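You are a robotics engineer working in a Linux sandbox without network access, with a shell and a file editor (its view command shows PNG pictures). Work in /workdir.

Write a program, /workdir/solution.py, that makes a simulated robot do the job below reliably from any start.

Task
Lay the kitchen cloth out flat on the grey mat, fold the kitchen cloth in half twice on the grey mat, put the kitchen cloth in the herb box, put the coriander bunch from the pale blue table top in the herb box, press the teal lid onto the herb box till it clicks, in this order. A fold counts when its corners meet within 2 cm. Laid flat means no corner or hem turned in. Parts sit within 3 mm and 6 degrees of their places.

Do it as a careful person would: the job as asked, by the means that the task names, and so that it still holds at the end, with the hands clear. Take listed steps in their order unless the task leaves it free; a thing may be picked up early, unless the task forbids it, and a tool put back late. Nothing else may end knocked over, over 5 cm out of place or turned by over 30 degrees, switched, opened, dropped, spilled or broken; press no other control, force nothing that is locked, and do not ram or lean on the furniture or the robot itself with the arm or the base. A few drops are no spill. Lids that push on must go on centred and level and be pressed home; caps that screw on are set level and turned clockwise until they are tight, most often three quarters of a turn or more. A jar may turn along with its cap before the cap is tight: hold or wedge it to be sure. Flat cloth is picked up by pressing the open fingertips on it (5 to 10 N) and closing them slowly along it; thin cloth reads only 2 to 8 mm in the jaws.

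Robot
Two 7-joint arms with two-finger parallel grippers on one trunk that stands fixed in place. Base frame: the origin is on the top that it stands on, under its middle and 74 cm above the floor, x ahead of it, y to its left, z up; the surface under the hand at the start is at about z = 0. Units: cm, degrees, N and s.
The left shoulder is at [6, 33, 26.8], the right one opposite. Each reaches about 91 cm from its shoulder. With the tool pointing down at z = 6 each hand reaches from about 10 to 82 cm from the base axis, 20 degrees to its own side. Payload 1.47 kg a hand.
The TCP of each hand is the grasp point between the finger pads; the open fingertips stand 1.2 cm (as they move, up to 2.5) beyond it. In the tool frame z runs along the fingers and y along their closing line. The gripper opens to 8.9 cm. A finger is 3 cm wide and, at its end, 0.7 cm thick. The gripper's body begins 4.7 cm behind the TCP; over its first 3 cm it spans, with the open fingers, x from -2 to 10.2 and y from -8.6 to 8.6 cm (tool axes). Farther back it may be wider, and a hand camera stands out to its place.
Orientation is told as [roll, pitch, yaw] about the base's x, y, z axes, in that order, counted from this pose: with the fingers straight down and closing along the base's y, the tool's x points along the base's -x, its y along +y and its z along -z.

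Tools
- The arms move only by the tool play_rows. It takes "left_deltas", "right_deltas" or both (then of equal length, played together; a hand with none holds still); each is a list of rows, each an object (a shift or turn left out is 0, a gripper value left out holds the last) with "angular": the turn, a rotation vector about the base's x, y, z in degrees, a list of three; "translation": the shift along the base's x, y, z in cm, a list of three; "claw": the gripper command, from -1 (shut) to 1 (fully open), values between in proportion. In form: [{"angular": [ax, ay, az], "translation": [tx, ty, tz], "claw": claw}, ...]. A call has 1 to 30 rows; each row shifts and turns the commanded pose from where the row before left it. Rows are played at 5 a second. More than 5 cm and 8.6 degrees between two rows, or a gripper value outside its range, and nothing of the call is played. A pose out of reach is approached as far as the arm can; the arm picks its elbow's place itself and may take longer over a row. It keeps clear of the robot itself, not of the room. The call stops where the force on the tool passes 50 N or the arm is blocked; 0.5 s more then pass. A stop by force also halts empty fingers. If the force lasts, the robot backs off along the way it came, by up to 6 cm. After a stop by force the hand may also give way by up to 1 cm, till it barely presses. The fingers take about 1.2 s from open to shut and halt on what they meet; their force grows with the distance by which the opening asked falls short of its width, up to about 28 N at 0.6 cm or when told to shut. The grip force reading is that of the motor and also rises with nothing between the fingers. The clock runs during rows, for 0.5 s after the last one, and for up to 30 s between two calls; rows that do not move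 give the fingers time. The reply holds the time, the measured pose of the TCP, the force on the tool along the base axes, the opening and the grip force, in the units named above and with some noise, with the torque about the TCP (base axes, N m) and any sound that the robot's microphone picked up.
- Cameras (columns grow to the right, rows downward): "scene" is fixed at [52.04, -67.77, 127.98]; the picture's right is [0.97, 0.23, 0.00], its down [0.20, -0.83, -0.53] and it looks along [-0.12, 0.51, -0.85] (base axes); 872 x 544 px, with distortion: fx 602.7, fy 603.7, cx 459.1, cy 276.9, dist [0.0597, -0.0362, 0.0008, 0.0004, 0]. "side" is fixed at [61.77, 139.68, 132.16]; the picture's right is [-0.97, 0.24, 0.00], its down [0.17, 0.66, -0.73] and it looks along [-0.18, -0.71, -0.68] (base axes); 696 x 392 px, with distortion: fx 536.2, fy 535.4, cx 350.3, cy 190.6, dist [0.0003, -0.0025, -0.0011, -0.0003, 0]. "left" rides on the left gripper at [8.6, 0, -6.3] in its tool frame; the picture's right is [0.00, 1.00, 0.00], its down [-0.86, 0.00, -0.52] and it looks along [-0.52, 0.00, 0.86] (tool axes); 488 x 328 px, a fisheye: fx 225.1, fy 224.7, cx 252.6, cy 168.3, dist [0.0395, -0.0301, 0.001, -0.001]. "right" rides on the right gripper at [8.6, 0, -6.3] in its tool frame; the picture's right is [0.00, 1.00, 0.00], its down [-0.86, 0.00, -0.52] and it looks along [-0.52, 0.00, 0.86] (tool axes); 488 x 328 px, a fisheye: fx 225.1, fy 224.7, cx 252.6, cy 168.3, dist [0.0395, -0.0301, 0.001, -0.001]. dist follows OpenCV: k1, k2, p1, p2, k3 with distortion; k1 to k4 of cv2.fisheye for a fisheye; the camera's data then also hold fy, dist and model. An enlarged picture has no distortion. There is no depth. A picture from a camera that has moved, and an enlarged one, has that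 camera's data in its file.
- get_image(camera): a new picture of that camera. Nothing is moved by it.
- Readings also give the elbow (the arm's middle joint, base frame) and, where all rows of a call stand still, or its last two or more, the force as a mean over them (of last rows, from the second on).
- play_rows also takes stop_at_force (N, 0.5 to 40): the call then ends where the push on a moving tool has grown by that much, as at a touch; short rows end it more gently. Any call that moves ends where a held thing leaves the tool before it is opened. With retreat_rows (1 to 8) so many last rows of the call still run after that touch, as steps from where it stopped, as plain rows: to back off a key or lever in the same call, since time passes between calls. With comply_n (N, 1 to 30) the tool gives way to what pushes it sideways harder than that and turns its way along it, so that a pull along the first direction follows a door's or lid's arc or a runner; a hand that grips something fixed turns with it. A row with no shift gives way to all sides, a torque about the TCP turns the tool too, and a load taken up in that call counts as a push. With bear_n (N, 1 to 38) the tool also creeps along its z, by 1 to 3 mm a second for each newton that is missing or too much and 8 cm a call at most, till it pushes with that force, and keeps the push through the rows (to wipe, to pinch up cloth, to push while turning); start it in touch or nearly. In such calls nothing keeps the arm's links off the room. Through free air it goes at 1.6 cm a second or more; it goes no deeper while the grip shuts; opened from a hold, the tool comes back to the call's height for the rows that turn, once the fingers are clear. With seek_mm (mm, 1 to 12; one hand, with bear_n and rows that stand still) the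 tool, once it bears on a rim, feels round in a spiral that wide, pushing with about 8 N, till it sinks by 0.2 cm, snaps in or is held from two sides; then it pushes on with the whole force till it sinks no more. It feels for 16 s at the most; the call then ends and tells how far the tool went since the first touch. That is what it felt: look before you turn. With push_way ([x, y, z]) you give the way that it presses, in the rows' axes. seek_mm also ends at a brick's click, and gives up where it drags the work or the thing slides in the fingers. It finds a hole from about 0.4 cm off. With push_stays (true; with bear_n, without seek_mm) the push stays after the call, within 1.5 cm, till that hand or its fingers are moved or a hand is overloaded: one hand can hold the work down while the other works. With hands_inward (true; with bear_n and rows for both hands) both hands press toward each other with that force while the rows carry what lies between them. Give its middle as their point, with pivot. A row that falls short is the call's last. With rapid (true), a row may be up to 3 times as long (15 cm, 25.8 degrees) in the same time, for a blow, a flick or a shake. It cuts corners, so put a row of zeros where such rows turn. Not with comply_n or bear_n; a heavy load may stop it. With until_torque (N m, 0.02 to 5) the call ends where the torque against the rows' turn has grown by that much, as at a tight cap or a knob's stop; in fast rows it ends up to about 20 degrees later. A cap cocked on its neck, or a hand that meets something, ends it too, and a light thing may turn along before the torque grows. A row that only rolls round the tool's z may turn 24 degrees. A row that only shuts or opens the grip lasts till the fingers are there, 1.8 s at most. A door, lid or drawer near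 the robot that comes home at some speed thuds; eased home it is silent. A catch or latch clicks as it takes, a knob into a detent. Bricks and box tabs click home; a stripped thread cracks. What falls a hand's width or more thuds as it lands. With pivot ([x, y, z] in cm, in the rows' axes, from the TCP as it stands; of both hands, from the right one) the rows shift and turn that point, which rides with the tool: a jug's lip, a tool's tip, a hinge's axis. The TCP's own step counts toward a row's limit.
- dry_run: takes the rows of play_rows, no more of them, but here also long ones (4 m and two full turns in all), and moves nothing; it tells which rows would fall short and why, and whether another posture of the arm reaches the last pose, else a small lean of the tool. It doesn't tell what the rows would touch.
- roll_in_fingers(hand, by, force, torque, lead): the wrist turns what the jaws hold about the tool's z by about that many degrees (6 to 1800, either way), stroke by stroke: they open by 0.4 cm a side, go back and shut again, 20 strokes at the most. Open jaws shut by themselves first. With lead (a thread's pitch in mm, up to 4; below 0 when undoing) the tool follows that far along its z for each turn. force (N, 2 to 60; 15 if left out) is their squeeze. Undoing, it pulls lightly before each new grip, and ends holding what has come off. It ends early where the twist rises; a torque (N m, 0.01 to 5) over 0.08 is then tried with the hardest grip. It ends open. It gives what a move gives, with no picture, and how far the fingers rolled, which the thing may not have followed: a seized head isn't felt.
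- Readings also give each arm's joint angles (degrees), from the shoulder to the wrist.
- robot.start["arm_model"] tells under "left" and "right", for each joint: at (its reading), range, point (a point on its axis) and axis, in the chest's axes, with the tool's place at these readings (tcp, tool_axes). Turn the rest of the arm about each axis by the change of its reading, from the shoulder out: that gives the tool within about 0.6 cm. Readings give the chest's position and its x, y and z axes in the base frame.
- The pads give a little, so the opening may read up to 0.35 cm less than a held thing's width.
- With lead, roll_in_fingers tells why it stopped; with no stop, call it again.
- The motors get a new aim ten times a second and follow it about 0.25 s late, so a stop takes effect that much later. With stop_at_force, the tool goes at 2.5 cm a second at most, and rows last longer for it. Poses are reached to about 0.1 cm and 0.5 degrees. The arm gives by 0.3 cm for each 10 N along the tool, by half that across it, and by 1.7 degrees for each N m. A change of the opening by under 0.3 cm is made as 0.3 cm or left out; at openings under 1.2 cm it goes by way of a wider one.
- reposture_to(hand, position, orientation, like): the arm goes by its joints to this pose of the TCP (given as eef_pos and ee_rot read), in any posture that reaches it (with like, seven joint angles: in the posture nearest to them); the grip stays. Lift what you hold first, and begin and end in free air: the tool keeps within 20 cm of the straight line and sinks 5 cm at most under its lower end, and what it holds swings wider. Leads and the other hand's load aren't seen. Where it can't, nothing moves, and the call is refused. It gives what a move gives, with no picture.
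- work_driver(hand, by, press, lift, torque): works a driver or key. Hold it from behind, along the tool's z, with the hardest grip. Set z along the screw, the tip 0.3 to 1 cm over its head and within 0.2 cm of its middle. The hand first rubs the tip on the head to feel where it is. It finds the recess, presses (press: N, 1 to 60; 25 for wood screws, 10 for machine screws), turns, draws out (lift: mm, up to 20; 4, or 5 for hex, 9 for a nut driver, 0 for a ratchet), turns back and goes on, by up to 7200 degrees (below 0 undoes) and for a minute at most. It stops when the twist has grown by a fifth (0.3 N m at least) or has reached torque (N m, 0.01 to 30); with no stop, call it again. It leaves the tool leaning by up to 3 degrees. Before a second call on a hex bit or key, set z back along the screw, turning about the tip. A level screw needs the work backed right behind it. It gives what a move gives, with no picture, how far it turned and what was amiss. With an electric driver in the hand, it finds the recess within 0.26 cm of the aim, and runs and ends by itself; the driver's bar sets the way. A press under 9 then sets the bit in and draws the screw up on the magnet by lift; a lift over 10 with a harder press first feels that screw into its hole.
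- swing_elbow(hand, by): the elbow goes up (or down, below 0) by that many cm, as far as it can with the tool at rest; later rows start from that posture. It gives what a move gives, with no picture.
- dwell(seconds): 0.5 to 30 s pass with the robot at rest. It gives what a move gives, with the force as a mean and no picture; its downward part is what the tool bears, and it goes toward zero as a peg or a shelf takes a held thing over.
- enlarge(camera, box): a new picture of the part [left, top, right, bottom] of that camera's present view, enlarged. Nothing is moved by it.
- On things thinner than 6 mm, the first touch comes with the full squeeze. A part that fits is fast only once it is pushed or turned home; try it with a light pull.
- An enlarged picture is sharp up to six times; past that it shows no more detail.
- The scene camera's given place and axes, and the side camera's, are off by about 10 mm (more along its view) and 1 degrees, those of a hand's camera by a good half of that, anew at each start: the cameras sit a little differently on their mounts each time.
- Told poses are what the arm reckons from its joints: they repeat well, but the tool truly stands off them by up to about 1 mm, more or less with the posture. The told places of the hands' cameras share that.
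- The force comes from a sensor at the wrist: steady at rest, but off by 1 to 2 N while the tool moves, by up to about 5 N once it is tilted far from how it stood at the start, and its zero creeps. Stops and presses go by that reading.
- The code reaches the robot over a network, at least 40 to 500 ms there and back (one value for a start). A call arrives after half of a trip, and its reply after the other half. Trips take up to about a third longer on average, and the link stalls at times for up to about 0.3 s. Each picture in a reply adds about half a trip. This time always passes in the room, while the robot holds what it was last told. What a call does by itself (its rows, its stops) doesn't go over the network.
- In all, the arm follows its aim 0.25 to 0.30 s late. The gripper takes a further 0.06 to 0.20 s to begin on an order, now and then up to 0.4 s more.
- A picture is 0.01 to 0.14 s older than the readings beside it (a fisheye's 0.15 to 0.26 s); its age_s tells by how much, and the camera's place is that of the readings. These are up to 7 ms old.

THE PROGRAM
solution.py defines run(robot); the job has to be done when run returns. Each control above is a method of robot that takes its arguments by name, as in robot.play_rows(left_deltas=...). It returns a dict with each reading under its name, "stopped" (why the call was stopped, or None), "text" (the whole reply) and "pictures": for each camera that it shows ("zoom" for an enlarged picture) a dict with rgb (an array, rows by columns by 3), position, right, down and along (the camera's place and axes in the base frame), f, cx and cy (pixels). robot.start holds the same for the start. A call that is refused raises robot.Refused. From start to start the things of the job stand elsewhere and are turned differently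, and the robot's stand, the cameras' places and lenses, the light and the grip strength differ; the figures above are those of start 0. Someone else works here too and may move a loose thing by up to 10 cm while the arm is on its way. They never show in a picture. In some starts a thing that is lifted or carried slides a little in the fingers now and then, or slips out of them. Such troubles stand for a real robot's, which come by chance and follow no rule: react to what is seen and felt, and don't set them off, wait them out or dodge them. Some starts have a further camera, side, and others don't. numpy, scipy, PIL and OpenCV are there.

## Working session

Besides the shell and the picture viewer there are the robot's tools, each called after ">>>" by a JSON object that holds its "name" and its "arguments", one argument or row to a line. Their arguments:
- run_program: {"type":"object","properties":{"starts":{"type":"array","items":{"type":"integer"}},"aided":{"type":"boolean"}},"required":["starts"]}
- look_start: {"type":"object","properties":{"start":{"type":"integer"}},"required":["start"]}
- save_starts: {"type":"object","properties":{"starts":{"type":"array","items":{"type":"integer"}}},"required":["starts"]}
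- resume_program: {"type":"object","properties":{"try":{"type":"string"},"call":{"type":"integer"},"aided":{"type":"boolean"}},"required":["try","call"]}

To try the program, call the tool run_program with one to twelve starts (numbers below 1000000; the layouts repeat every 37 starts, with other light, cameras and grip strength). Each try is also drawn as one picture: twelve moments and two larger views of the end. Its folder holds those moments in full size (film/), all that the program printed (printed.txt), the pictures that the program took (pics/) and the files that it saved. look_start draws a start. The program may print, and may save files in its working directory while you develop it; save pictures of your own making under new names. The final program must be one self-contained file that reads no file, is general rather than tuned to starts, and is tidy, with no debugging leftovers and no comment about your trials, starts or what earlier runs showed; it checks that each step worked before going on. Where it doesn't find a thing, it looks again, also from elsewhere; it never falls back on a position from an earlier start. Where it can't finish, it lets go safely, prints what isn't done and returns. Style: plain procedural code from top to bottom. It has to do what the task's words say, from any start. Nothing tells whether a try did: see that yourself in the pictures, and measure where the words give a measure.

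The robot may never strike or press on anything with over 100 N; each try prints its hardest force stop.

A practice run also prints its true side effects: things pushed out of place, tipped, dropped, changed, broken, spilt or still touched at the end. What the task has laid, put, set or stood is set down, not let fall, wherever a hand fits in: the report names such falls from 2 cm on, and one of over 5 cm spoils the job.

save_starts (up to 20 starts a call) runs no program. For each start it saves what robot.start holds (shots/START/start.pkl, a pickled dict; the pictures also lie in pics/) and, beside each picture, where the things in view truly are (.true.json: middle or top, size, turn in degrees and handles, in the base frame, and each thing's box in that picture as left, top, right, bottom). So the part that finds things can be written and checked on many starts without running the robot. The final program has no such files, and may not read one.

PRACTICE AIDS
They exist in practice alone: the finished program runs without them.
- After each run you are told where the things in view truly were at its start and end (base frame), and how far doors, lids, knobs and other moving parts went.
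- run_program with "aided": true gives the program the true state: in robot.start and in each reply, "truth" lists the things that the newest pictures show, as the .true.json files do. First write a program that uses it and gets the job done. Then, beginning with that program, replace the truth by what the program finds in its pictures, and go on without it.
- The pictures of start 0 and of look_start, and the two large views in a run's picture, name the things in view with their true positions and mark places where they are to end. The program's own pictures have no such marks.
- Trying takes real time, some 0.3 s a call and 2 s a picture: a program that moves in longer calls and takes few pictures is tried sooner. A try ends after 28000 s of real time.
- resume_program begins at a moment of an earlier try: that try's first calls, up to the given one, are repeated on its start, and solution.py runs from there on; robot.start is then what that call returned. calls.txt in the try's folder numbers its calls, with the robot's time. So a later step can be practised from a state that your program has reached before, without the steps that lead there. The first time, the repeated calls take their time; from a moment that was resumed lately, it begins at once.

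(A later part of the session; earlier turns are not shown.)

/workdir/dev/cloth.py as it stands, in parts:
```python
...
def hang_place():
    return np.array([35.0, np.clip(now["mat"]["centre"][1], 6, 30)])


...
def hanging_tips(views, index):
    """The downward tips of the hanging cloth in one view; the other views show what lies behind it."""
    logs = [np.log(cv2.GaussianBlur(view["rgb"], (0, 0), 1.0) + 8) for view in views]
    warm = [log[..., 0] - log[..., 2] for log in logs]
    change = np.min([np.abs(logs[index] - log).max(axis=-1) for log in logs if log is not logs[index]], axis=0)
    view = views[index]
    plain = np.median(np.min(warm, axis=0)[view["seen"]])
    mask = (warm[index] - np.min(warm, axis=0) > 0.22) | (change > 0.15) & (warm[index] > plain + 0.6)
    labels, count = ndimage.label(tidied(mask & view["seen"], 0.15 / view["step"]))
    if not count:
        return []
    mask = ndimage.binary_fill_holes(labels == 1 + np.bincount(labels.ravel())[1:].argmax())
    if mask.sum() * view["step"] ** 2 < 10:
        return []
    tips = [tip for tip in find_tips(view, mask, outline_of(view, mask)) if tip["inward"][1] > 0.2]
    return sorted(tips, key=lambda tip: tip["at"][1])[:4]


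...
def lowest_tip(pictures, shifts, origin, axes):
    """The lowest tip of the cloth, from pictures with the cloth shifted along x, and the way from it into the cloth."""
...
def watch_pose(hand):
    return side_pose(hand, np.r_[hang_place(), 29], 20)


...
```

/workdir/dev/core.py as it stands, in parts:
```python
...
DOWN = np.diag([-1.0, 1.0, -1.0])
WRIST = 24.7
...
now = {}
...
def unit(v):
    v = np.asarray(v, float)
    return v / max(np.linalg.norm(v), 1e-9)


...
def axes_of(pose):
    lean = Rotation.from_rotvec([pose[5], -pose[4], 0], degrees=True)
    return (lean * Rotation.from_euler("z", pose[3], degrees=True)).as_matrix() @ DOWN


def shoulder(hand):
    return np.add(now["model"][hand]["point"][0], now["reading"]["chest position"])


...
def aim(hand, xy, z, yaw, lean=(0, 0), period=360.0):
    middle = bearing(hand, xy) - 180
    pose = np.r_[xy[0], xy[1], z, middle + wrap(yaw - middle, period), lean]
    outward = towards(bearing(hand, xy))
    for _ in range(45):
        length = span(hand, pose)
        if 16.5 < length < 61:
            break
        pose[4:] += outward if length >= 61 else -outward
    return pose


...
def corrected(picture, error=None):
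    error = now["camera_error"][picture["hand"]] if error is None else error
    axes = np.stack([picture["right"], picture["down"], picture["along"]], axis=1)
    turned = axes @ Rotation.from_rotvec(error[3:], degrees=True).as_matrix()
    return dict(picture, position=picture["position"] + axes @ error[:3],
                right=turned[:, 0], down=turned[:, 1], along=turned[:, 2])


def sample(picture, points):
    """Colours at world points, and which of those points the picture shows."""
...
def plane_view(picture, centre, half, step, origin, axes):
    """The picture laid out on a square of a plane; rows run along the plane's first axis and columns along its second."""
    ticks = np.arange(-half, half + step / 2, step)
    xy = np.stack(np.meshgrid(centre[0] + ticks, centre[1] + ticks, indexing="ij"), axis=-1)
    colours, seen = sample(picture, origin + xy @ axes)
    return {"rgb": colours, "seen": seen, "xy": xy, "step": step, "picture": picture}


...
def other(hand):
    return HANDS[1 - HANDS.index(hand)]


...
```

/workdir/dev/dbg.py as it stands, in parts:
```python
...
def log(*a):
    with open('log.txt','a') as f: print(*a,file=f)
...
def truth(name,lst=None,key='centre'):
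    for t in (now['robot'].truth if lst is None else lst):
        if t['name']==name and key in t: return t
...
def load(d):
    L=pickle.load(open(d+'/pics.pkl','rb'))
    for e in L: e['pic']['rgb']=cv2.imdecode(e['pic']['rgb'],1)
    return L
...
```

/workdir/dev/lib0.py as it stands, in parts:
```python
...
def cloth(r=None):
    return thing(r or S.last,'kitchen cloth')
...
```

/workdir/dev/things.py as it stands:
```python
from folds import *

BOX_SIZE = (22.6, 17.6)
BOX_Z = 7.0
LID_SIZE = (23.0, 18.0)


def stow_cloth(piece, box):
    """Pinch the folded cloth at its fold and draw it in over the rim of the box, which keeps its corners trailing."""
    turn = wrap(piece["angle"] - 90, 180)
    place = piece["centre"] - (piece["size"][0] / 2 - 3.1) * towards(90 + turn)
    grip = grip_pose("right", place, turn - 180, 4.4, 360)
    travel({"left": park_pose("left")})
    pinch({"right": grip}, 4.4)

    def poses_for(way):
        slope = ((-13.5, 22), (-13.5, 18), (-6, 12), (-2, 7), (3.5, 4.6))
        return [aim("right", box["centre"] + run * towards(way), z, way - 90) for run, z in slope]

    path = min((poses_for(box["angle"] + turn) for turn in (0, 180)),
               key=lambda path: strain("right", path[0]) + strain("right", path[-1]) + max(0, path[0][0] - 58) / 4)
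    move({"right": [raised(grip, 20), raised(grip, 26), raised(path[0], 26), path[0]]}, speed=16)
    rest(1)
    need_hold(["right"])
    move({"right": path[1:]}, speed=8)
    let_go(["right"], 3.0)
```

View /tmp/m.png

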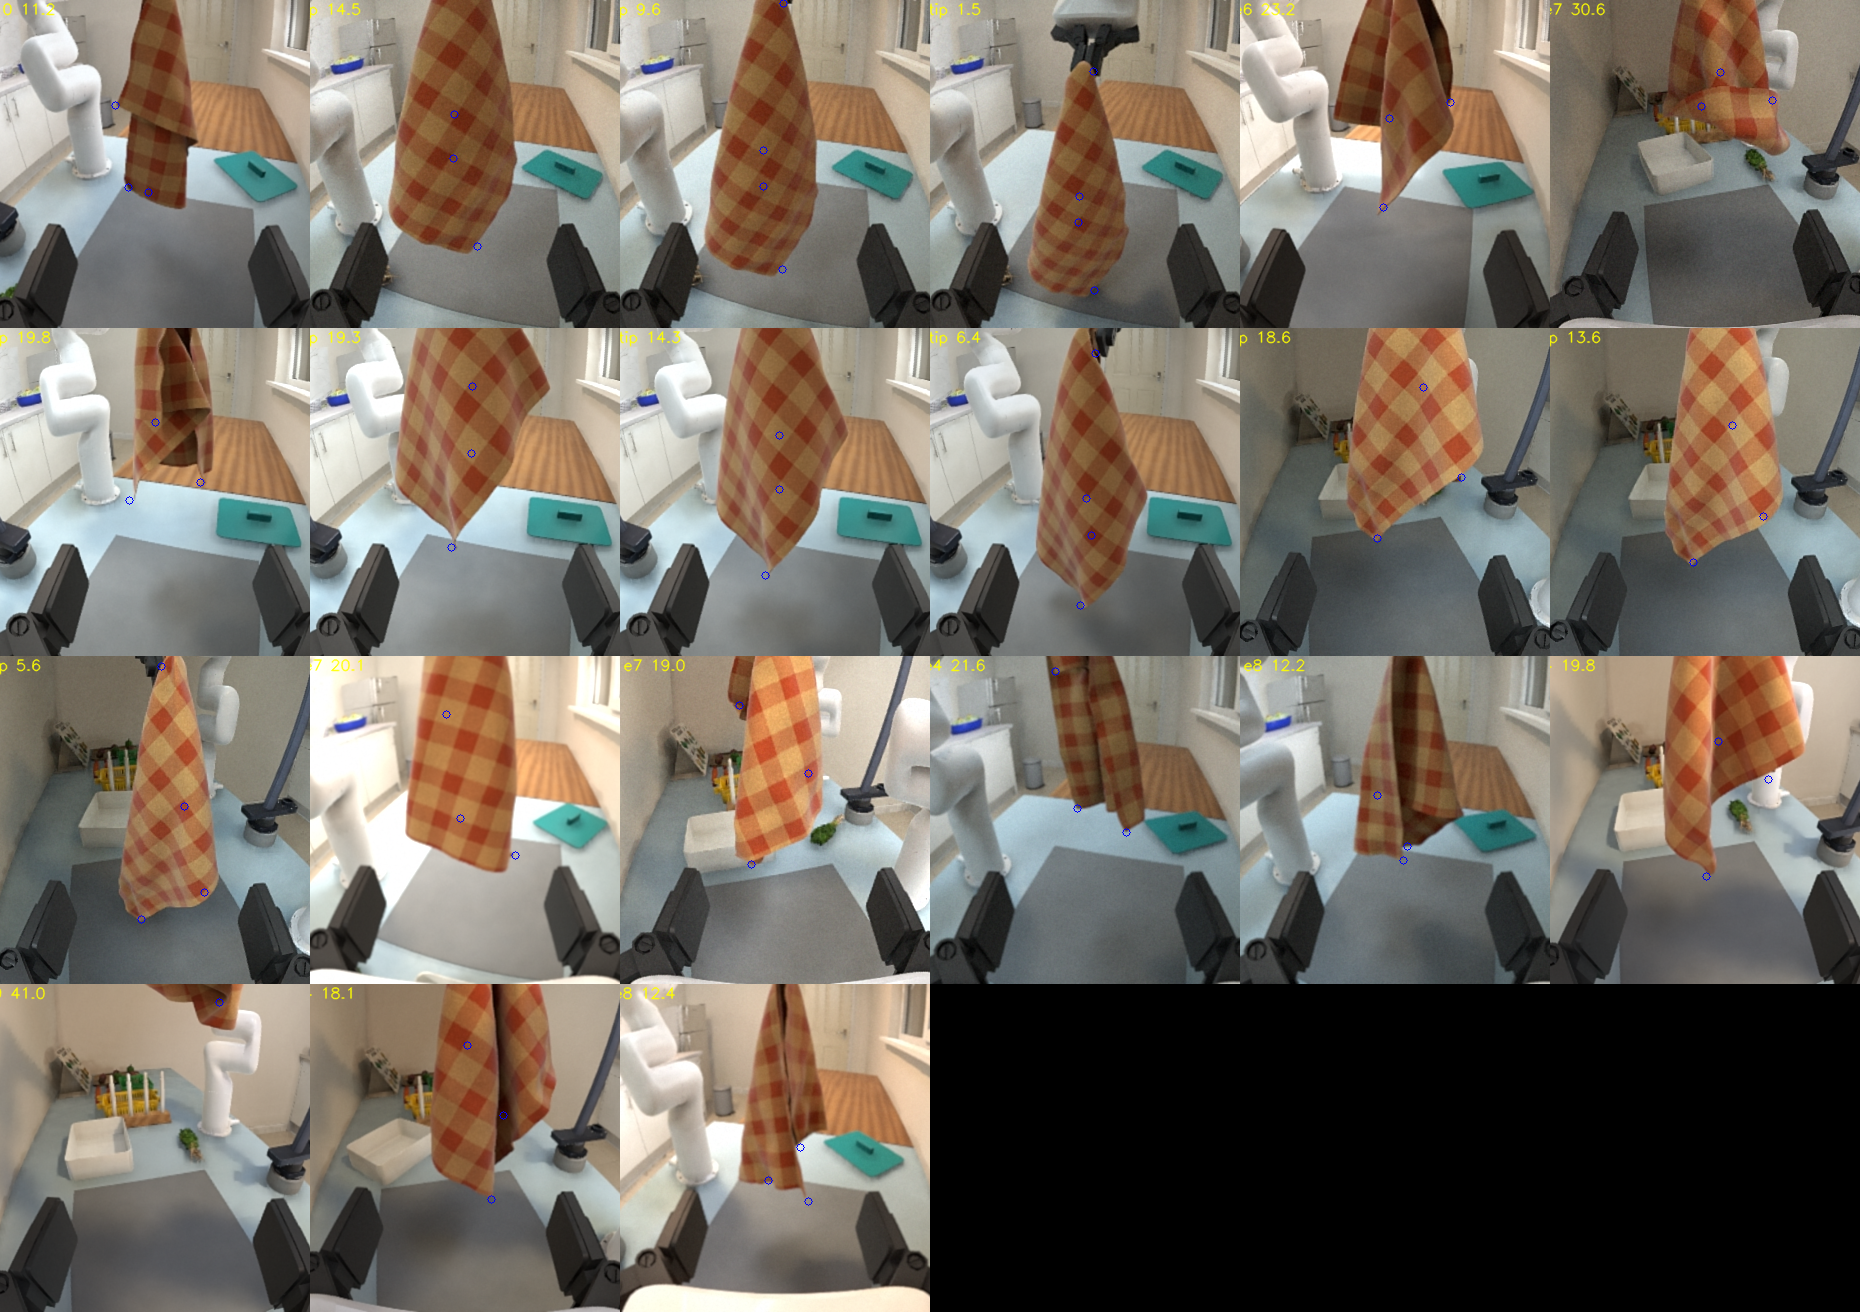

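```bash
cd /workdir; for d in runs/08[0-9]_start* runs/09[0-4]_start*; do echo "$d: $(head -2 $d/printed.txt | cut -c1-260 | tr '\n' ' ')"; done | tail -22; echo; cat runs/091_start2/solution.py; cat runs/094_start2/solution.py
```

```text
runs/080_start2: 1 35 4.4 0 [0.97] p 0.24 0.24 hang [2.9, 2.8, 3.0, 3.7] [0.51] [[-0.2, -1.1, 0.2], [0.5, -1.2, 0.5]] 1.4 [32.6, 12.8] [1.4, -0.2] t 235.9 calls 14 
runs/081_start2: 1 35 6.5 0 [0.97] p 0.35 1.2 hang [2.6, 4.5, 4.6, 5.3] [0.5] [[-3.0, -1.2, -0.1], [0.6, -0.5, 0.5]] 2.9 [32.4, 12.9] [5.7, -2.2] t 240.9 calls 14 
runs/082_start2: 1 0 6.5 5 [0.97] p 0.4 1.15 hang [2.6, 4.5, 4.6, 5.4] [0.48] [[-0.6, -1.0, 0.2], [0.6, -0.8, 0.6]] 3.1 [32.3, 12.4] [4.1, 0.2] t 238.4 calls 15 
runs/083_start2: 1 18 5.5 3 [0.97] p 0.29 1.2 hang [2.6, 4.2, 4.8, 7.8] [0.48] [[-0.7, -0.8, 0.3], [1.8, -0.7, -0.2]] 3.8 [32.6, 12.6] [3.1, -0.2] t 238.6 calls 15 
runs/084_start2: [0.97] [41.8, 38.7] sh-3.1 [0.7, 0.1, 0.3, 0.2] [-1.9, 0.3] pull0 1.8 sh-3.1 g0.7 [0.99] [41.8, 40.0] sh-2.3 [0.4, 0.0, 0.0, 0.2] [-1.9, -0.2] pull0 1.5 sh-2.3 g0.4 [0.93] [39.1, 41.1] sh4.5 [0.8, 0.1, 0.1, 0.1] [-2.7, 2.1] t 239.4 calls 19 
runs/085_start2: [0.97] [41.8, 38.7] sh-3.1 [0.7, 0.1, 0.3, 0.2] [-2.0, 0.2] pull0 3.1 sh-3.1 g0.7 [0.99] [41.8, 40.2] sh-1.6 [0.4, 0.0, 0.1, 0.1] [-1.5, -0.5] pull0 2.6 sh-1.6 g0.4 [1.0] [41.8, 40.7] sh-1.1 [0.3, 0.0, 0.0, 0.1] [-0.8, -0.9] t 241.3 calls 19 
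runs/086_start2: 4.4 1.5 0 23 [0.51] p 0.4 hang [[-4.9, 1.8, -19.3], [-4.6, 1.5, -19.7], [-5.9, 3.0, -19.9], [-5.4, 4.3, -18.4]] [0.24] spread 6.2 6.2 [[0.1, -1.9, 0.4], [0.2, -1.5, 0.1], [-1.5, -0.6, -0.2], [1.0, 4.2, -0.4]] 3.1 [16.1, 12.6] [3.2, 1.3] t 261.4 calls 16 
runs/087_start2: 4.4 3.0 0 23 [0.51] p 0.45 hang [[-7.3, -0.2, -18.5], [-5.9, -0.0, -18.9], [-6.4, 1.6, -19.4], [-5.9, 2.9, -18.0]] [0.27] spread 5.2 5.1 [[-1.3, -1.0, 0.1], [0.4, -1.4, 0.4], [-0.4, -1.0, -0.1], [1.2, 3.5, -0.4]] 2.7 [16.9, 13.1] [2.9, 1.4] t 260.7 calls 16 
runs/088_start2: 4.4 1.5 25 23 [0.51] p 0.8 hang [[-7.4, 0.2, -18.0], [-7.3, -0.1, -18.2], [-6.4, 0.8, -19.0], [-5.0, 2.7, -17.2]] [0.24] spread 6.8 6.8 [[-1.4, -1.8, 0.0], [-0.9, -1.5, 0.0], [-1.0, 0.1, 0.0], [3.1, 3.3, 0.0]] 3.7 [16.5, 12.4] [2.0, 1.2] t 265.3 calls 16 
runs/089_start2: 5.5 4.5 0 22 [0.51] p 0.35 hang [[-6.5, -3.0, -16.9], [-5.9, -2.1, -16.5], [-3.8, 1.3, -19.7], [-5.8, 1.6, -16.2]] [0.27] spread 4.4 4.4 [[-1.2, 0.2, 0.2], [-0.8, 0.7, -0.0], [2.0, -2.4, 0.1], [0.0, 1.5, -0.2]] 3.3 [18.2, 13.0] [3.4, 2.0] t 265.9 calls 16 
runs/090_start2: 4.4 2.2 0 21 [0.51] p 0.83 [0.27] spread 3.1 3.0 [[0.3, -0.3, 0.4], [0.9, -0.5, 0.3], [0.1, -0.7, -0.2], [-1.2, 1.6, -0.6]] 3.1 [16.9, 13.1] [2.0, 6.2] t 268.2 calls 18 
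runs/091_start2: 4.4 2.2 0 21 [0.51] p 0.83 [0.27] spread 1.7 1.5 [[-0.8, 0.0, 0.2], [0.5, -0.3, 0.6], [0.6, -0.4, -0.1], [-0.2, 0.7, -0.6]] 2.4 [16.9, 13.0] [2.0, 7.2] t 267.7 calls 17 
runs/092_start2: 4.4 2.2 0 21 [0.51] p 0.83 [0.27] spread 3.4 3.2 [[-0.0, -0.8, 0.4], [0.6, -0.9, 0.4], [-0.2, -0.6, -0.2], [-0.3, 2.2, -0.5]] 2.1 [16.8, 12.9] [3.0, 6.9] t 268.8 calls 18 
runs/093_start2: 4.4 2.2 0 21 [0.51] p 0.4 [0.27] spread 5.0 5.0 [[-1.5, -0.6, -0.1], [-0.1, -1.1, 0.4], [-0.0, -1.3, -0.0], [1.8, 3.1, -0.3]] 2.4 [17.0, 13.1] [1.9, 6.3] t 265.4 calls 18 
runs/094_start2: [0.51] p 0.83 hang [0.1, 0.6, 1.5, 2.8] [-5.4, -4.2, -5.7, -5.7] [-19.5, -20.0, -20.2, -18.6] e 43.1 w 0.4 in [[-3.1, 0.2, -0.5], [-3.7, 0.3, 1.0], [-3.8, -0.2, -0.2], [-2.6, -0.2, -0.7]] [1.3, -0.3, 1.0] [0.0, 3.4, 2.8] [0.0, 4.9, 5.0] [-0.3, 5.9, 2.8] [0.27] 

import sys; sys.path.insert(0,'/workdir/dev')
from drive import *
def spr():
    c=oc(); return 'spread %.1f %.1f'%(max(np.linalg.norm(a-b) for a in c for b in c),max(np.linalg.norm((a-b)[:2]) for a in c for b in c)),r1(c-c.mean(0))
def run(robot):
    m=resume(robot); v=variant(); width,inn,tilt,top=4.4,2.2,0,21; note(width,inn,tilt,top)
    b=cloth.see_cloth(m)['box']; c0=oc(); turn=wrap(b['angle']-90,180); h='left'
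    at=b['centre']+(b['size'][1]/2-inn)*towards(turn)
    g=grip_pose(h,at,-180+turn,width,360); cloth.pinch({h:g},width); log(oc().tolist())
    y0=np.array([m[0]+5,m[1]-17])
    move({h:[aim(h,at*.7+y0*.3,14,-180+turn*.7,(-tilt/2,0)),aim(h,y0,top,-180,(-tilt,0))]},speed=14); rest(2); a=oc(); log('hang',r1(a-pose_of(h)[:3]))
    P=[((3,18.3,0),(11,17.5,0),(17,14,.2),(27,7,.5),(32,3.3,1)),((4,17,0),(14,16,0),(28,7,.45),(33,3.3,1)),((8,15.5,0),(12,18,0),(18,14,.2),(28,7,.5),(33,3.3,1)),((3,18.3,1),(11,17,1),(17,14,1),(27,7,1),(32,3.3,1))][v%4]
    for d,z,k in P:
        move({h:[aim(h,y0+[0,d],z,-180,(0,-35*k))]},speed=14); log('P',d,z,r1(oc()-[*pose_of(h)[:2],0]))
    set_jaws([h],2); move({h:[backed(pose_of(h),8)]})
    cloth.see_cloth(m); note(*spr(),tr()['top_z'],r1(S['shape']['box']['size']),r1(S['shape']['box']['centre']-m)); finish()
import sys; sys.path.insert(0,'/workdir/dev')
from drive import *
def run(robot):
    m=resume(robot); v=variant(); W=45
    b=cloth.see_cloth(m)['box']; turn=wrap(b['angle']-90,180); h='left'
    at=b['centre']+(b['size'][1]/2-2.2)*towards(turn)
    g=grip_pose(h,at,-180+turn,4.4,360); cloth.pinch({h:g},4.4)
    way,t=towards(W),towards(W+90)
    def hold(a,z,lean=0): return aim('left',m+a*t+4.2*way,z,W-180,-lean*t)
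    def take(a,b,z,k): return aim('right',m+a*t+b*way,z,W-180+90*k,(88-50*k)*way)
    H=37; a0=-10
    move({h:[aim(h,at,14,-180+turn),aim(h,at*.5+.5*hold(a0,0)[:2],26,-160),hold(a0,H)]},speed=14)
    travel({'right':take(a0,-14,H-17,0)},width=8.9); rest(1.5)
    c=oc()-pose_of(h)[:3]; note('hang',r1(c[:,:2]@t),r1(c[:,:2]@way),r1(c[:,2]),'e',now['reading']['right_elbow'][2]); tag('w'); shoot('right')
    move({'right':[take(a0,-0.8,H-17,0)]},speed=10); set_jaws(['right'],0); note('w',width_of('right')); shoot('right')
    c=oc()-pose_of('right')[:3]; note('in',r1(c@axes_of(pose_of('right'))))
    L=15.2
    for s,zt,a,bb,k,ln in ((40,13,a0-3,-3,.5,0),(55,7,a0,-4,.9,10),(62,3.4,a0+3,-4.4,1,20),(88,3.4,a0+4,-4.4,1,35)):
        move({'right':[take(a,bb,zt,k)],'left':[hold(a+L*np.sin(np.radians(s)),zt+L*np.cos(np.radians(s)),ln)]},speed=10); note(r1(force_on('right')))
        if s in(55,88): peek('w',half=20)
    set_jaws(HANDS,2); move({h:[backed(pose_of(h),8)] for h in HANDS})
    tag('w'); cloth.see_cloth(m); note(spr(),r1(oc()-oc().mean(0)),tr()['top_z'],r1(S['shape']['box']['size']),r1(S['shape']['box']['centre']-m)); finish()
```

```bash
cd /workdir; python - <<'E'
import pickle,numpy as np
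s=pickle.load(open('shots/0/start.pkl','rb')); m=s['arm_model']
print(m['left']['range'],m['right']['range'])
M=pickle.load(open('dev/mats.pkl','rb'))
import collections
print(collections.Counter((round(M[k][0]),round(M[k][1])) for k in range(37)))
E
awk '/NOTE STRIP/{c++} c==1' runs/098_start5/log.txt | head -24 | cut -c1-200; grep -h STOP runs/098_start*/log.txt | cut -c1-110 | sed 's/row [0-9]*//' | sort | uniq -c
```

```text
[[-175.0, 175.0], [-116.0, 118.0], [-175.0, 175.0], [-3.0, 181.0], [-175.0, 175.0], [-95.0, 178.0], [-175.0, 175.0]] [[-175.0, 175.0], [-116.0, 118.0], [-175.0, 175.0], [-3.0, 181.0], [-175.0, 175.0], [-95.0, 178.0], [-175.0, 175.0]]
Counter({(36, 8): 16, (36, 18): 15, (36, 38): 2, (36, -2): 2, (31, 13): 1, (36, 28): 1})
NOTE STRIP@98 [[-0.1, -0.1, 0.2], [-0.2, -0.5, 0.0]] [32.4, 12.9]
99 play_rows w499 t245.4 
     l n6 [44.6, 7.8, 6.1] [0, 0, 180] F[0.1, -0.3, 0.1] w4.44 q[21, 14, 12, 130, -4, 36, 36] e53.9
     stops so far: 4, the hardest at 50 N
     cloth [[34.2, -8.4, 0.8], [34.3, -8.3, 0.6], [34.5, 24.4, 0.8], [34.3, 23.9, 0.8]] 0.51 top1.5
100 play_rows w502 t247.0 
     l n3 [44.5, 7.8, 2.8] [0, 0, 180] F[-1.3, -0.1, 7.0] w4.48 q[22, 19, 10, 131, -7, 31, 38] e52.9
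     stops so far: 4, the hardest at 50 N
     cloth [[34.2, -8.4, 0.8], [34.3, -8.3, 0.6], [34.5, 24.4, 0.8], [34.3, 23.9, 0.8]] 0.51 top1.1
101 play_rows w508 t248.8 bear_n=10
     l n2 [44.6, 7.7, 2.9] [0, 0, 179] F[-2.0, 0.7, 11.0] w4.37 q[23, 19, 10, 131, -7, 31, 38] e52.91
     stops so far: 4, the hardest at 50 N
     cloth [[34.2, -8.4, 0.8], [34.3, -8.3, 0.6], [34.5, 24.4, 0.7], [34.3, 23.9, 0.8]] 0.51 top1.1
102 play_rows w546 t257.7 bear_n=10
     l n7 [44.7, 7.7, 3.0] [0, 0, 180] F[-0.3, -0.7, 8.9] w0.7 q[23, 19, 10, 130, -7, 31, 38] e52.91
     stops so far: 4, the hardest at 50 N
     cloth [[35.2, -7.5, 0.8], [35.2, -7.5, 0.7], [35.6, 23.5, 0.8], [35.4, 22.9, 0.8]] 0.47 top2.8
NOTE p 0.7
103 play_rows w562 t261.6 
     l n15 [36.1, 36.2, 22.4] [0, 0, 180] F[0.3, -0.2, -0.6] w0.18 q[5, -34, -10, 148, -6, 66, -1] e54.09
     stops so far: 4, the hardest at 50 N
     cloth [[29.6, 36.9, 3.0], [34.7, 36.4, 0.5], [39.7, 36.7, 0.1], [31.6, 39.7, 3.3]] 0.13 top21.1
104 dwell w567 t263.5 seconds=1
     stops so far: 4, the hardest at 50 N
      6      STOP stopped in  (left hand): the arm was blocked; the commanded pose is now the measured one
      5      STOP stopped in  (left hand): the force on the tool passed its limit at 50 N (the readings are from 
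      7      STOP stopped in  (left hand): the held thing left the tool; the commanded pose is now the measured o
      1      STOP stopped in  (right hand): the arm was blocked (forearm on something outside); the commanded po
      4      STOP stopped in  (right hand): the held thing left the tool; the commanded pose is now the measured 
```

```bash
cd /workdir; for s in 5 1 6 28; do grep -B3 -A0 STOP runs/098_start$s/log.txt | grep -v "cloth \[\|stops so" | cut -c1-170 | sed 's/ q\[.*//'; done | head -70; grep -m3 -B4 "stops so far" runs/098_start5/log.txt | cut -c1-220 | head -12
```

```text
74 play_rows w400 t187.9 bear_n=8
     l n2 [26.8, 19.7, 2.9] [0, 0, -133] F[-1.0, 1.5, 7.9] w0.0
     r n2 [43.6, -1.1, 2.8] [0, 0, -133] F[0.0, -0.8, 1.0] w0.0
     STOP stopped in row 2 (left hand): the force on the tool passed its limit at 50 N (the readings are from after the stop); the commanded pose is now the mea
--
75 play_rows w406 t191.3 bear_n=10
     l n10 [26.4, 18.9, 4.4] [5, 0, -134] F[0.5, -0.6, -0.5] w5.99
     r n10 [46.9, -3.7, 2.6] [-1, 0, -133] F[-0.4, -0.4, 2.3] w5.96
     STOP stopped in row 10 (left hand): the arm was blocked; the commanded pose is now the measured one
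--
82 play_rows w423 t205.0 bear_n=8
     l n2 [27.0, 19.5, 2.9] [0, 0, -133] F[-0.4, -0.4, 1.9] w0.0
     r n2 [44.4, -2.7, 2.8] [0, 0, -133] F[-0.3, -0.4, 1.3] w0.0
     STOP stopped in row 2 (left hand): the force on the tool passed its limit at 50 N (the readings are from after the stop); the commanded pose is now the mea
--
83 play_rows w429 t208.4 bear_n=10
     l n10 [26.2, 19.7, 3.5] [3, 0, -134] F[0.4, -0.1, -0.2] w5.99
     r n10 [47.1, -5.0, 2.5] [0, 0, -133] F[-0.6, -0.3, 1.6] w5.99
     STOP stopped in row 10 (left hand): the arm was blocked; the commanded pose is now the measured one
79 play_rows w372 t180.8 
     l n2 [47.2, 25.7, 10.1] [0, 0, 139] F[-0.3, 0.3, 0.4] w5.97
     r n2 [27.5, -4.5, 9.4] [0, 0, -41] F[-0.2, 0.2, -0.5] w5.97
     STOP stopped in row 2 (right hand): the held thing left the tool; the commanded pose is now the measured one
--
84 play_rows w386 t192.6 bear_n=8
     l n2 [27.7, 18.4, 2.9] [0, 0, -134] F[-1.3, 1.4, 4.9] w0.0
     r n2 [43.5, -1.4, 2.9] [0, 0, -134] F[-0.3, 0.0, 0.8] w0.0
     STOP stopped in row 2 (left hand): the force on the tool passed its limit at 50 N (the readings are from after the stop); the commanded pose is now the mea
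--
85 play_rows w391 t195.8 bear_n=10
     l n10 [27.1, 17.6, 4.5] [5, 0, -136] F[-0.5, 0.3, -0.1] w6.01
     r n10 [47.0, -4.4, 2.6] [0, 0, -134] F[-0.2, -0.2, 1.1] w5.97
     STOP stopped in row 10 (left hand): the arm was blocked; the commanded pose is now the measured one
--
92 play_rows w407 t208.4 bear_n=8
     l n2 [26.9, 19.1, 3.0] [0, 0, -132] F[-0.4, 0.9, 1.0] w0.0
     r n2 [44.8, -2.5, 2.9] [0, 0, -132] F[-0.5, -0.1, 0.7] w0.0
     STOP stopped in row 2 (left hand): the force on the tool passed its limit at 50 N (the readings are from after the stop); the commanded pose is now the mea
--
93 play_rows w413 t212.2 bear_n=10
     l n10 [27.0, 18.5, 2.8] [4, -1, -132] F[0.7, 0.9, 2.2] w6.01
     r n10 [47.8, -4.7, 2.6] [0, 0, -132] F[-0.7, 0.0, 1.9] w5.69
     STOP stopped in row 10 (left hand): the arm was blocked; the commanded pose is now the measured one
103 play_rows w490 t228.7 bear_n=10
     l n10 [30.4, 28.8, 3.6] [3, 2, -139] F[-0.1, 0.1, -0.2] w6.0
     r n10 [46.8, 2.0, 2.5] [0, 0, -137] F[-0.4, -0.3, 1.3] w6.0
     STOP stopped in row 10 (left hand): the arm was blocked; the commanded pose is now the measured one
--
118 play_rows w548 t256.8 bear_n=8
     l n2 [29.4, 29.4, 3.0] [-1, -1, -138] F[-0.6, 0.4, 0.8] w0.0
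     r n2 [43.8, 5.4, 2.9] [0, 0, -138] F[-1.0, 0.1, 1.3] w0.0
     STOP stopped in row 2 (left hand): the force on the tool passed its limit at 50 N (the readings are from after the stop); the commanded pose is now the mea
--
121 play_rows w562 t261.5 
     l n2 [26.9, 32.3, 10.0] [-1, -1, -138] F[0.0, 0.2, -0.4] w6.0
     r n2 [46.4, 2.4, 9.9] [0, 0, -138] F[-0.6, 0.3, 0.6] w6.0
     STOP stopped in row 2 (left hand): the held thing left the tool; the commanded pose is now the measured one
--
129 play_rows w590 t275.5 
     l n2 [46.2, 31.2, 9.1] [0, 0, 132] F[0.2, 0.2, -0.1] w6.0
     r n2 [24.0, 3.3, 9.0] [0, 0, -48] F[-0.6, 0.1, 0.1] w6.0
     STOP stopped in row 2 (left hand): the held thing left the tool; the commanded pose is now the measured one
--
136 play_rows w636 t295.5 
     l n14 [43.0, 28.9, 9.1] [0, 0, 133] F[-0.2, 0.1, -0.3] w0.27
     r n14 [43.0, 5.7, 9.1] [0, 0, -137] F[-0.2, 0.6, 0.6] w0.0
     STOP stopped in row 3 (right hand): the held thing left the tool; the commanded pose is now the measured one
--
150 play_rows w718 t333.8 
     l n24 [28.1, 17.8, 48.9] [-1, 38, 88] F[0.0, 0.2, 0.1] w0.27
74 play_rows w400 t187.9 bear_n=8
     l n2 [26.8, 19.7, 2.9] [0, 0, -133] F[-1.0, 1.5, 7.9] w0.0 q[-3, -20, 46, 172, 34, 26, 57] e55.61
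     r n2 [43.6, -1.1, 2.8] [0, 0, -133] F[0.0, -0.8, 1.0] w0.0 q[32, 23, 9, 124, -6, 34, -3] e51.71
     STOP stopped in row 2 (left hand): the force on the tool passed its limit at 50 N (the readings are from after the stop); the commanded pose is now the mea
     stops so far: 1, the hardest at 50 N | stopped in row 2 (left hand): the force on the tool passed its limit at 50 N (the readings are from after the stop); the commanded pose is now the measured one
--
75 play_rows w406 t191.3 bear_n=10
     l n10 [26.4, 18.9, 4.4] [5, 0, -134] F[0.5, -0.6, -0.5] w5.99 q[6, -27, 42, 175, 42, 27, 53] e54.69
     r n10 [46.9, -3.7, 2.6] [-1, 0, -133] F[-0.4, -0.4, 2.3] w5.96 q[27, 25, 8, 122, -5, 34, -9] e51.2
     STOP stopped in row 10 (left hand): the arm was blocked; the commanded pose is now the measured one
     stops so far: 2, the hardest at 50 N | stopped in row 10 (left hand): the arm was blocked; the commanded pose is now the measured one
     cloth [[23.3, -7.6, 0.4], [48.3, -7.5, 0.3], [47.8, 25.4, 0.4], [22.1, 23.4, 0.5]] 0.97 top1.4
```

```bash
cd /workdir; cat > /tmp/st.py <<'E'
import sys; sys.path.insert(0,'/workdir/dev')
from dbg import *
import glob,re,ast
s=pickle.load(open('/workdir/shots/0/start.pkl','rb')); now.update(reading=s,model=s['arm_model'])
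rows=[]
for d in sum([glob.glob('/workdir/runs/%s_start*'%k) for k in sys.argv[1].split('+')],[]):
    if not os.path.exists(d+'/log.txt'): continue
    for blk in re.split(r'\n(?=\d+ )',open(d+'/log.txt').read()):
        for m in re.finditer(r'     ([lr]) n\d+ (\[.*?\]) (\[.*?\]) F(\[.*?\]) w(\S+) q(\[.*?\]) e(\S+)',blk):
            h='left' if m[1]=='l' else 'right'; p,e,q=map(ast.literal_eval,(m[2],m[3],m[6]))
            R=Rotation.from_euler('xyz',e,degrees=True).as_matrix()@DOWN; f=R[:,2]; arm=np.array(p)-WRIST*f-shoulder(h); sp=np.linalg.norm(arm-7.6*unit(arm-f*(arm@f)))
            st=bool(re.search(r'STOP.*\(%s hand\): the (force|arm)'%h,blk))
            if q[3]>160: rows.append((q[3],round(sp,1),round(np.hypot(*(p[:2]-shoulder(h)[:2])),1),p[2],q,e,'bear' in blk[:60],st,d[-11:]))
rows.sort()
for r in rows:
    if r[6]: print(*r)
print([(r[0],r[1]) for r in rows[::12]])
E
python /tmp/st.py 095+096+098 | cut -c1-600 | awk 'NR%2==0 || /True True/' | tail -52
```

```text
171 18.4 26.0 2.5 [-20, -12, -19, 171, -10, 21, -24] [0, 0, -174] True False /098_start5
171 18.4 26.0 2.7 [-21, -13, -18, 171, -11, 21, -22] [0, 0, -174] True False /096_start5
171 18.4 26.5 2.5 [-41, -11, -5, 171, -2, 20, 5] [0, 1, -131] True False 095_start15
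171 18.5 26.1 2.5 [-52, -12, 14, 171, 7, 21, 49] [0, 0, -86] True False /096_start0
171 18.5 26.1 2.8 [-21, -13, -18, 171, -12, 21, -22] [0, 0, -175] True False /098_start5
171 18.6 26.2 2.8 [-5, -13, 5, 171, 4, 21, -30] [0, 0, 154] True False 095_start10
171 18.9 26.5 2.2 [-50, -10, 8, 171, 6, 19, -6] [1, 0, -138] True False 098_start15
172 16.5 26.1 4.5 [-4, -27, 53, 172, 48, 29, 48] [5, 0, -136] True True /098_start1
172 16.7 24.8 3.4 [-9, -22, 47, 172, 37, 27, 33] [1, 1, -150] True False /098_start0
172 17.1 24.7 2.9 [-3, -20, 46, 172, 34, 26, 57] [0, 0, -133] True True /098_start5
172 17.3 22.9 2.9 [-28, -22, 47, 172, 32, 32, 32] [-4, -2, -135] True False /095_start6
172 17.4 25.0 2.1 [11, -17, 49, 172, 33, 23, 71] [0, 0, 136] True False 095_start19
172 17.4 25.0 2.9 [-2, -19, 45, 172, 33, 25, 58] [0, 0, -133] True True /098_start5
172 17.5 22.3 2.9 [-9, -23, 48, 172, 32, 34, 46] [-6, -2, -142] True False 098_start16
172 17.6 25.2 2.6 [27, -17, 46, 172, 32, 24, -74] [0, 0, 63] True False 095_start16
172 17.8 20.4 2.7 [-18, -22, 47, 172, 18, 37, 139] [0, 13, -50] True False 095_start15
172 17.8 25.8 2.0 [70, -13, -39, 172, -25, 19, -83] [1, 0, -42] True False 095_start19
172 18.0 21.0 3.2 [-17, -23, 46, 172, 19, 37, 139] [0, 12, -50] True False 095_start15
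172 18.0 26.0 2.1 [30, -11, 12, 172, 8, 18, -98] [1, 0, -47] True False 095_start19
172 18.3 25.8 3.0 [23, -14, 9, 172, 6, 22, 72] [0, 0, -134] True True 095_start10
173 16.3 25.5 2.8 [-1, -20, 48, 173, 44, 22, 53] [4, -1, -132] True True /098_start1
173 16.5 24.1 2.3 [3, -19, 46, 173, 35, 24, 15] [0, 0, -180] True True /096_start0
173 16.6 24.2 2.9 [-46, -20, 43, 173, 33, 26, 5] [0, 0, -140] True False 095_start28
173 16.7 23.7 3.0 [-23, -21, 41, 173, 30, 28, 30] [-1, -1, -138] True True /098_start6
173 16.9 19.8 3.0 [-46, -26, 47, 173, 30, 41, 21] [-7, -8, -130] True False 098_start28
173 17.0 22.3 2.9 [-52, -24, 48, 173, 34, 33, 7] [-3, -4, -136] True False 096_start28
173 17.2 19.8 3.1 [-42, -25, 43, 173, 27, 40, -26] [1, -11, -180] True False 096_start28
173 17.2 23.8 2.9 [-50, -20, 40, 173, 29, 28, 8] [-1, -2, -134] True False 095_start28
173 17.4 25.0 2.4 [26, -14, 8, 173, 5, 20, 72] [0, 0, -137] True False 095_start10
173 17.5 25.0 2.9 [26, -15, 8, 173, 5, 22, 72] [0, 0, -137] True True 095_start10
173 17.6 25.2 2.1 [38, -12, -3, 173, -1, 19, -111] [0, 0, -33] True False 095_start19
173 17.7 25.3 2.0 [26, -12, 13, 173, 8, 18, 68] [0, 0, 143] True False 095_start19
174 14.6 21.2 2.3 [130, 38, -110, 174, 61, 43, -15] [-1, -2, -156] True False /095_start9
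174 15.6 23.2 2.6 [-6, -22, 45, 174, 37, 27, 40] [0, 0, -143] True True 098_start16
174 15.7 24.8 3.6 [-22, -24, 44, 174, 42, 25, 23] [3, 2, -139] True True /098_start6
174 15.8 23.7 3.5 [-146, 26, 133, 174, -43, 31, 67] [-1, 2, -142] True True /095_start9
174 16.1 24.3 2.4 [4, -19, 45, 174, 36, 23, 13] [1, 1, 180] True True /096_start1
174 16.5 24.6 2.1 [15, -15, 27, 174, 20, 19, -116] [1, 0, -41] True False 095_start19
174 16.8 24.8 2.0 [47, -13, 3, 174, 2, 18, -84] [1, 0, -48] True False 095_start19
174 17.1 24.7 2.5 [-25, -15, -16, 174, -11, 21, -28] [0, 0, -179] True False /096_start1
174 17.3 24.9 2.9 [-24, -16, -16, 174, -12, 22, -27] [0, 0, -179] True False /098_start1
175 15.2 24.8 4.4 [6, -27, 42, 175, 42, 27, 53] [5, 0, -134] True True /098_start5
175 15.4 20.8 2.4 [-16, -24, 43, 175, 33, 33, -145] [4, 3, 40] True True /095_start6
175 15.4 24.2 3.5 [4, -24, 42, 175, 40, 25, 54] [3, 0, -134] True True /098_start5
175 15.7 21.3 2.5 [-53, -24, 43, 175, 33, 31, 0] [-2, -4, -136] True False 096_start28
176 14.4 22.4 2.1 [63, -23, -50, 176, -45, 25, -77] [-1, 0, 46] True False 095_start10
176 15.4 21.0 2.4 [-52, -22, 33, 176, 25, 30, 10] [-2, -4, -126] True False 098_start28
176 15.6 22.4 2.1 [-52, -20, 35, 176, 28, 25, 0] [0, -2, -134] True False 095_start28
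178 14.7 21.3 2.1 [-47, -22, 32, 178, 29, 26, 8] [-1, -2, -128] True False 098_start28
179 13.9 21.8 2.3 [2, -23, 32, 179, 32, 23, 32] [1, 0, -150] True False /098_start0
179 14.5 22.5 2.1 [24, -19, 7, 179, 7, 19, 69] [1, 0, -134] True False 095_start10
179 14.6 22.2 2.1 [22, -19, 11, 179, 11, 20, -104] [0, 0, 53] True False /098_start1
```

```bash
cd /workdir; for s in 3 16; do echo == $s; awk '/NOTE apex/{c++} c==1' runs/098_start$s/log.txt | grep -v "stops so far" | head -12 | cut -c1-150 | sed 's/ q\[.*//' ; done
```

```text
== 3
NOTE apexl u0.97 y-4
59 play_rows w326 t157.1 
     l n15 [36.0, 44.0, 33.0] [0, 0, -180] F[-0.4, -0.3, -0.5] w4.35
     r n15 [39.8, 2.3, 46.1] [0, 0, -90] F[0.0, 0.0, -0.2] w0.2
     cloth [[39.8, -0.7, 44.5], [37.6, 2.8, 21.8], [45.1, 8.5, 8.7], [37.2, 10.4, 19.8]] 0.11 top46.3
== hangl
60 play_rows w338 t163.0 
     l n24 [40.1, 27.2, 29.6] [0, 88, 75] F[-0.5, -0.6, -0.9] w8.87
     r n24 [28.1, 7.8, 54.9] [0, 40, -90] F[0.2, 0.1, 0.0] w0.2
     cloth [[28.1, 6.5, 51.8], [27.0, 9.2, 33.0], [29.8, 15.7, 19.7], [23.8, 15.3, 30.7]] 0.1 top55.9
61 dwell w345 t167.4 seconds=3.5
     cloth [[28.1, 6.5, 51.8], [27.5, 9.1, 33.0], [30.3, 15.5, 19.7], [24.4, 15.2, 30.6]] 0.1 top55.9
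== 16
NOTE apexl u0.96 y-5
89 play_rows w470 t211.5 
     l n15 [36.0, 48.8, 33.0] [0, 0, -180] F[-0.2, 0.0, -0.2] w4.4
     r n15 [38.1, 7.5, 46.0] [2, 3, -90] F[0.0, 0.1, -0.3] w0.2
     cloth [[38.1, 4.9, 44.8], [37.3, 6.3, 23.4], [45.5, 14.2, 10.4], [36.4, 15.9, 21.0]] 0.12 top47.0
== hangl
90 play_rows w486 t217.2 
     l n24 [40.1, 32.3, 29.6] [0, 88, 75] F[0.1, 0.3, 0.3] w8.88
     r n24 [28.1, 13.0, 55.0] [0, 40, -90] F[0.1, -0.5, -1.1] w0.2
     cloth [[28.0, 11.6, 52.6], [28.6, 12.3, 34.6], [31.2, 23.2, 21.4], [22.7, 19.7, 32.2]] 0.11 top57.1
91 dwell w496 t221.6 seconds=3.5
     cloth [[28.0, 11.6, 52.6], [29.1, 12.3, 34.6], [31.3, 23.2, 21.4], [23.0, 19.4, 32.1]] 0.11 top57.1
```

```bash
cd /workdir; cp dev/cloth.py dev/cloth_v4.py; cat > dev/tipeval.py <<'E'
import sys; sys.path.insert(0,'/workdir/dev')
from drive import *
import glob
from multiprocessing import Pool
s=pickle.load(open('/workdir/shots/0/start.pkl','rb')); now.update(reading=s,model=s['arm_model'])
def one(d):
    out=[]
    if not os.path.exists(d+'/pics.pkl'): return out
    L=[e for e in load(d) if e['tag'].startswith('hang') and e['pic'].get('model')=='fisheye' and e['truth'] and abs(e['reading'][e['camera']+'_ee_rot'][1])>70]
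    now['mat']=pickle.load(open('/workdir/dev/cal/%s.pkl'%d.split('start')[-1],'rb'))['mat']
    for i in range(0,len(L)-2,3):
        E=L[i:i+3]; t=E[0]['camera']; now['camera_error']=E[0]['err']
        xs=[e['reading'][other(t)+'_eef_pos'][0] for e in E]; sh=tuple(np.round(np.array(xs)-xs[1]))
        c=truth('kitchen cloth',E[1]['truth'])
        if not c: continue
        c=np.array(c['own_corners']); k=c[:,2].argmin()
        r=lowest_tip([corrected(dict(e['pic'],hand=t)) for e in E],sh,np.r_[hang_place(),0],np.array([axes_of(watch_pose(t))[:,1],[0,0,1]]))
        top=np.linalg.norm(c-E[1]['reading'][other(t)+'_eef_pos'],axis=1).min()
        out.append((d,E[1]['n'],top<5,None if r is None else (round(np.linalg.norm(c[k]-r[0]),1),round(np.linalg.norm(c-r[0],axis=1).min(),1),round(r[0][2]-c[k,2],1))))
    return out
R=sum(Pool(8).map(one,sorted(sum([glob.glob('/workdir/runs/%s_start*'%k) for k in sys.argv[1].split('+')],[]))),[])
for corner in (True,False):
    Q=[r for r in R if r[2]==corner]; print('from corner' if corner else 'other',len(Q),'good',sum(1 for r in Q if r[3] and r[3][0]<2.5))
    print(' '.join('%s:%d%s'%(r[0][14:17]+'/'+r[0].split('start')[-1],r[1],r[3] and list(map(float,r[3]))) for r in Q if not(r[3] and r[3][0]<2.5)))
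E
nproc; python dev/tipeval.py 096+098
python - <<'E'
import re
s=open('/workdir/dev/cloth.py').read()
s=s.replace('''    plain = np.median(np.min(warm, axis=0)[view["seen"]])
    mask = (warm[index] - np.min(warm, axis=0) > 0.22) | (change > 0.15) & (warm[index] > plain + 0.6)
''','''    plain = np.median(np.min(warm, axis=0)[view["seen"]])
    red = logs[index][..., 0] - logs[index][..., 1]
    rays = view["points"] - view["picture"]["position"]
    ground = view["picture"]["position"] * (1 - 0 * rays) - rays * view["picture"]["position"][2] / np.minimum(rays[..., 2:], -0.1)
    over_table = np.all(np.abs(ground[..., :2] - now["mat"]["centre"]) < [28, 38], axis=-1)
    orange = (warm[index] > plain + 0.6) & ((change > 0.15) | over_table & (red > np.median(red[view["seen"]]) + 0.15))
    mask = (warm[index] - np.min(warm, axis=0) > 0.22) | orange
''').replace('* (1 - 0 * rays) ','')
open('/workdir/dev/cloth.py','w').write(s)
s=open('/workdir/dev/core.py').read()
s=s.replace('''    colours, seen = sample(picture, origin + xy @ axes)
    return {"rgb": colours, "seen": seen, "xy": xy,''','''    points = origin + xy @ axes
    colours, seen = sample(picture, points)
    return {"rgb": colours, "seen": seen, "xy": xy, "points": points,''').replace('if 16.5 < length < 61:','if 20 < length < 61:')
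open('/workdir/dev/core.py','w').write(s)
E
python dev/tipeval.py 096+098
```

```text
2
from corner 79 good 40
096/16:45[3.6, 3.6, -2.6] 096/16:61None 096/16:70None 096/16:79None 096/19:29[3.7, 3.7, 2.7] 096/2:45[6.0, 6.0, 4.1] 096/28:29[10.3, 0.2, 2.1] 096/28:44[12.0, 0.3, 2.6] 096/28:61[3.0, 3.0, 2.5] 096/5:45[6.4, 6.4, 3.9] 096/5:60[3.1, 3.1, -2.6] 096/6:29[10.1, 4.5, 7.8] 096/6:60[8.3, 4.9, -3.7] 096/6:75[4.1, 4.1, -4.1] 096/6:107[11.6, 4.6, -0.1] 098/0:84[9.8, 9.8, 3.4] 098/15:87None 098/15:96None 098/15:105None 098/15:144[2.7, 2.7, -1.7] 098/16:60[7.1, 7.1, 1.3] 098/16:95[14.1, 1.2, 10.9] 098/19:29None 098/19:94None 098/19:103None 098/19:112None 098/2:120[2.9, 2.9, 1.1] 098/2:140None 098/2:149None 098/2:158None 098/22:30[12.7, 6.5, 3.9] 098/22:136[7.2, 7.2, 5.4] 098/28:29[3.6, 3.6, 1.9] 098/28:137[12.3, 8.1, 5.4] 098/3:65[15.9, 3.4, 13.0] 098/3:97[8.5, 8.5, -3.6] 098/4:29[9.2, 0.9, 4.0] 098/6:65[3.5, 3.5, 2.4] 098/6:170[7.9, 7.9, 4.5]
other 30 good 19
096/19:45[5.5, 5.5, 1.5] 096/19:60[5.7, 5.7, 1.6] 096/19:75[5.7, 5.7, 1.5] 096/19:90[5.4, 5.4, 1.6] 096/19:105[5.6, 5.6, 1.6] 096/19:120[6.1, 6.1, 1.6] 098/0:115[6.8, 1.7, 1.8] 098/16:29[11.7, 6.5, 6.4] 098/22:47[11.0, 1.9, 3.9] 098/3:81[7.3, 0.5, 4.7] 098/3:113[6.6, 1.7, 5.8]
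from corner 79 good 40
096/16:45[3.6, 3.6, -2.6] 096/16:61None 096/16:70None 096/16:79None 096/19:29[3.7, 3.7, 2.7] 096/2:45[5.9, 5.9, 4.0] 096/28:29[10.3, 0.2, 2.1] 096/28:44[12.0, 0.3, 2.6] 096/28:61[3.0, 3.0, 2.5] 096/5:45[6.4, 6.4, 3.9] 096/5:60[3.1, 3.1, -2.6] 096/6:29[10.1, 4.5, 7.8] 096/6:60[8.3, 4.9, -3.7] 096/6:75[4.1, 4.1, -4.1] 096/6:107[11.6, 4.6, -0.1] 098/0:84[9.8, 9.8, 3.4] 098/15:87None 098/15:96None 098/15:105None 098/15:144[2.7, 2.7, -1.7] 098/16:60[7.1, 7.1, 1.3] 098/16:95[14.1, 1.2, 10.9] 098/19:29None 098/19:94None 098/19:103None 098/19:112None 098/2:120[2.9, 2.9, 1.1] 098/2:140None 098/2:149None 098/2:158None 098/22:30[12.7, 6.5, 3.9] 098/22:136[7.2, 7.2, 5.4] 098/28:29[3.6, 3.6, 1.9] 098/28:137[12.3, 8.1, 5.4] 098/3:65[15.9, 3.4, 13.0] 098/3:97[8.5, 8.5, -3.6] 098/4:29[9.2, 0.9, 4.0] 098/6:65[3.5, 3.5, 2.4] 098/6:170[7.9, 7.9, 4.5]
other 30 good 19
096/19:45[5.5, 5.5, 1.5] 096/19:60[5.7, 5.7, 1.6] 096/19:75[5.7, 5.7, 1.5] 096/19:90[5.4, 5.4, 1.6] 096/19:105[5.6, 5.6, 1.6] 096/19:120[6.1, 6.1, 1.6] 098/0:115[6.8, 1.7, 1.8] 098/16:29[11.7, 6.5, 6.4] 098/22:47[11.0, 1.9, 3.9] 098/3:81[7.3, 0.5, 4.7] 098/3:113[6.6, 1.7, 5.8]
```

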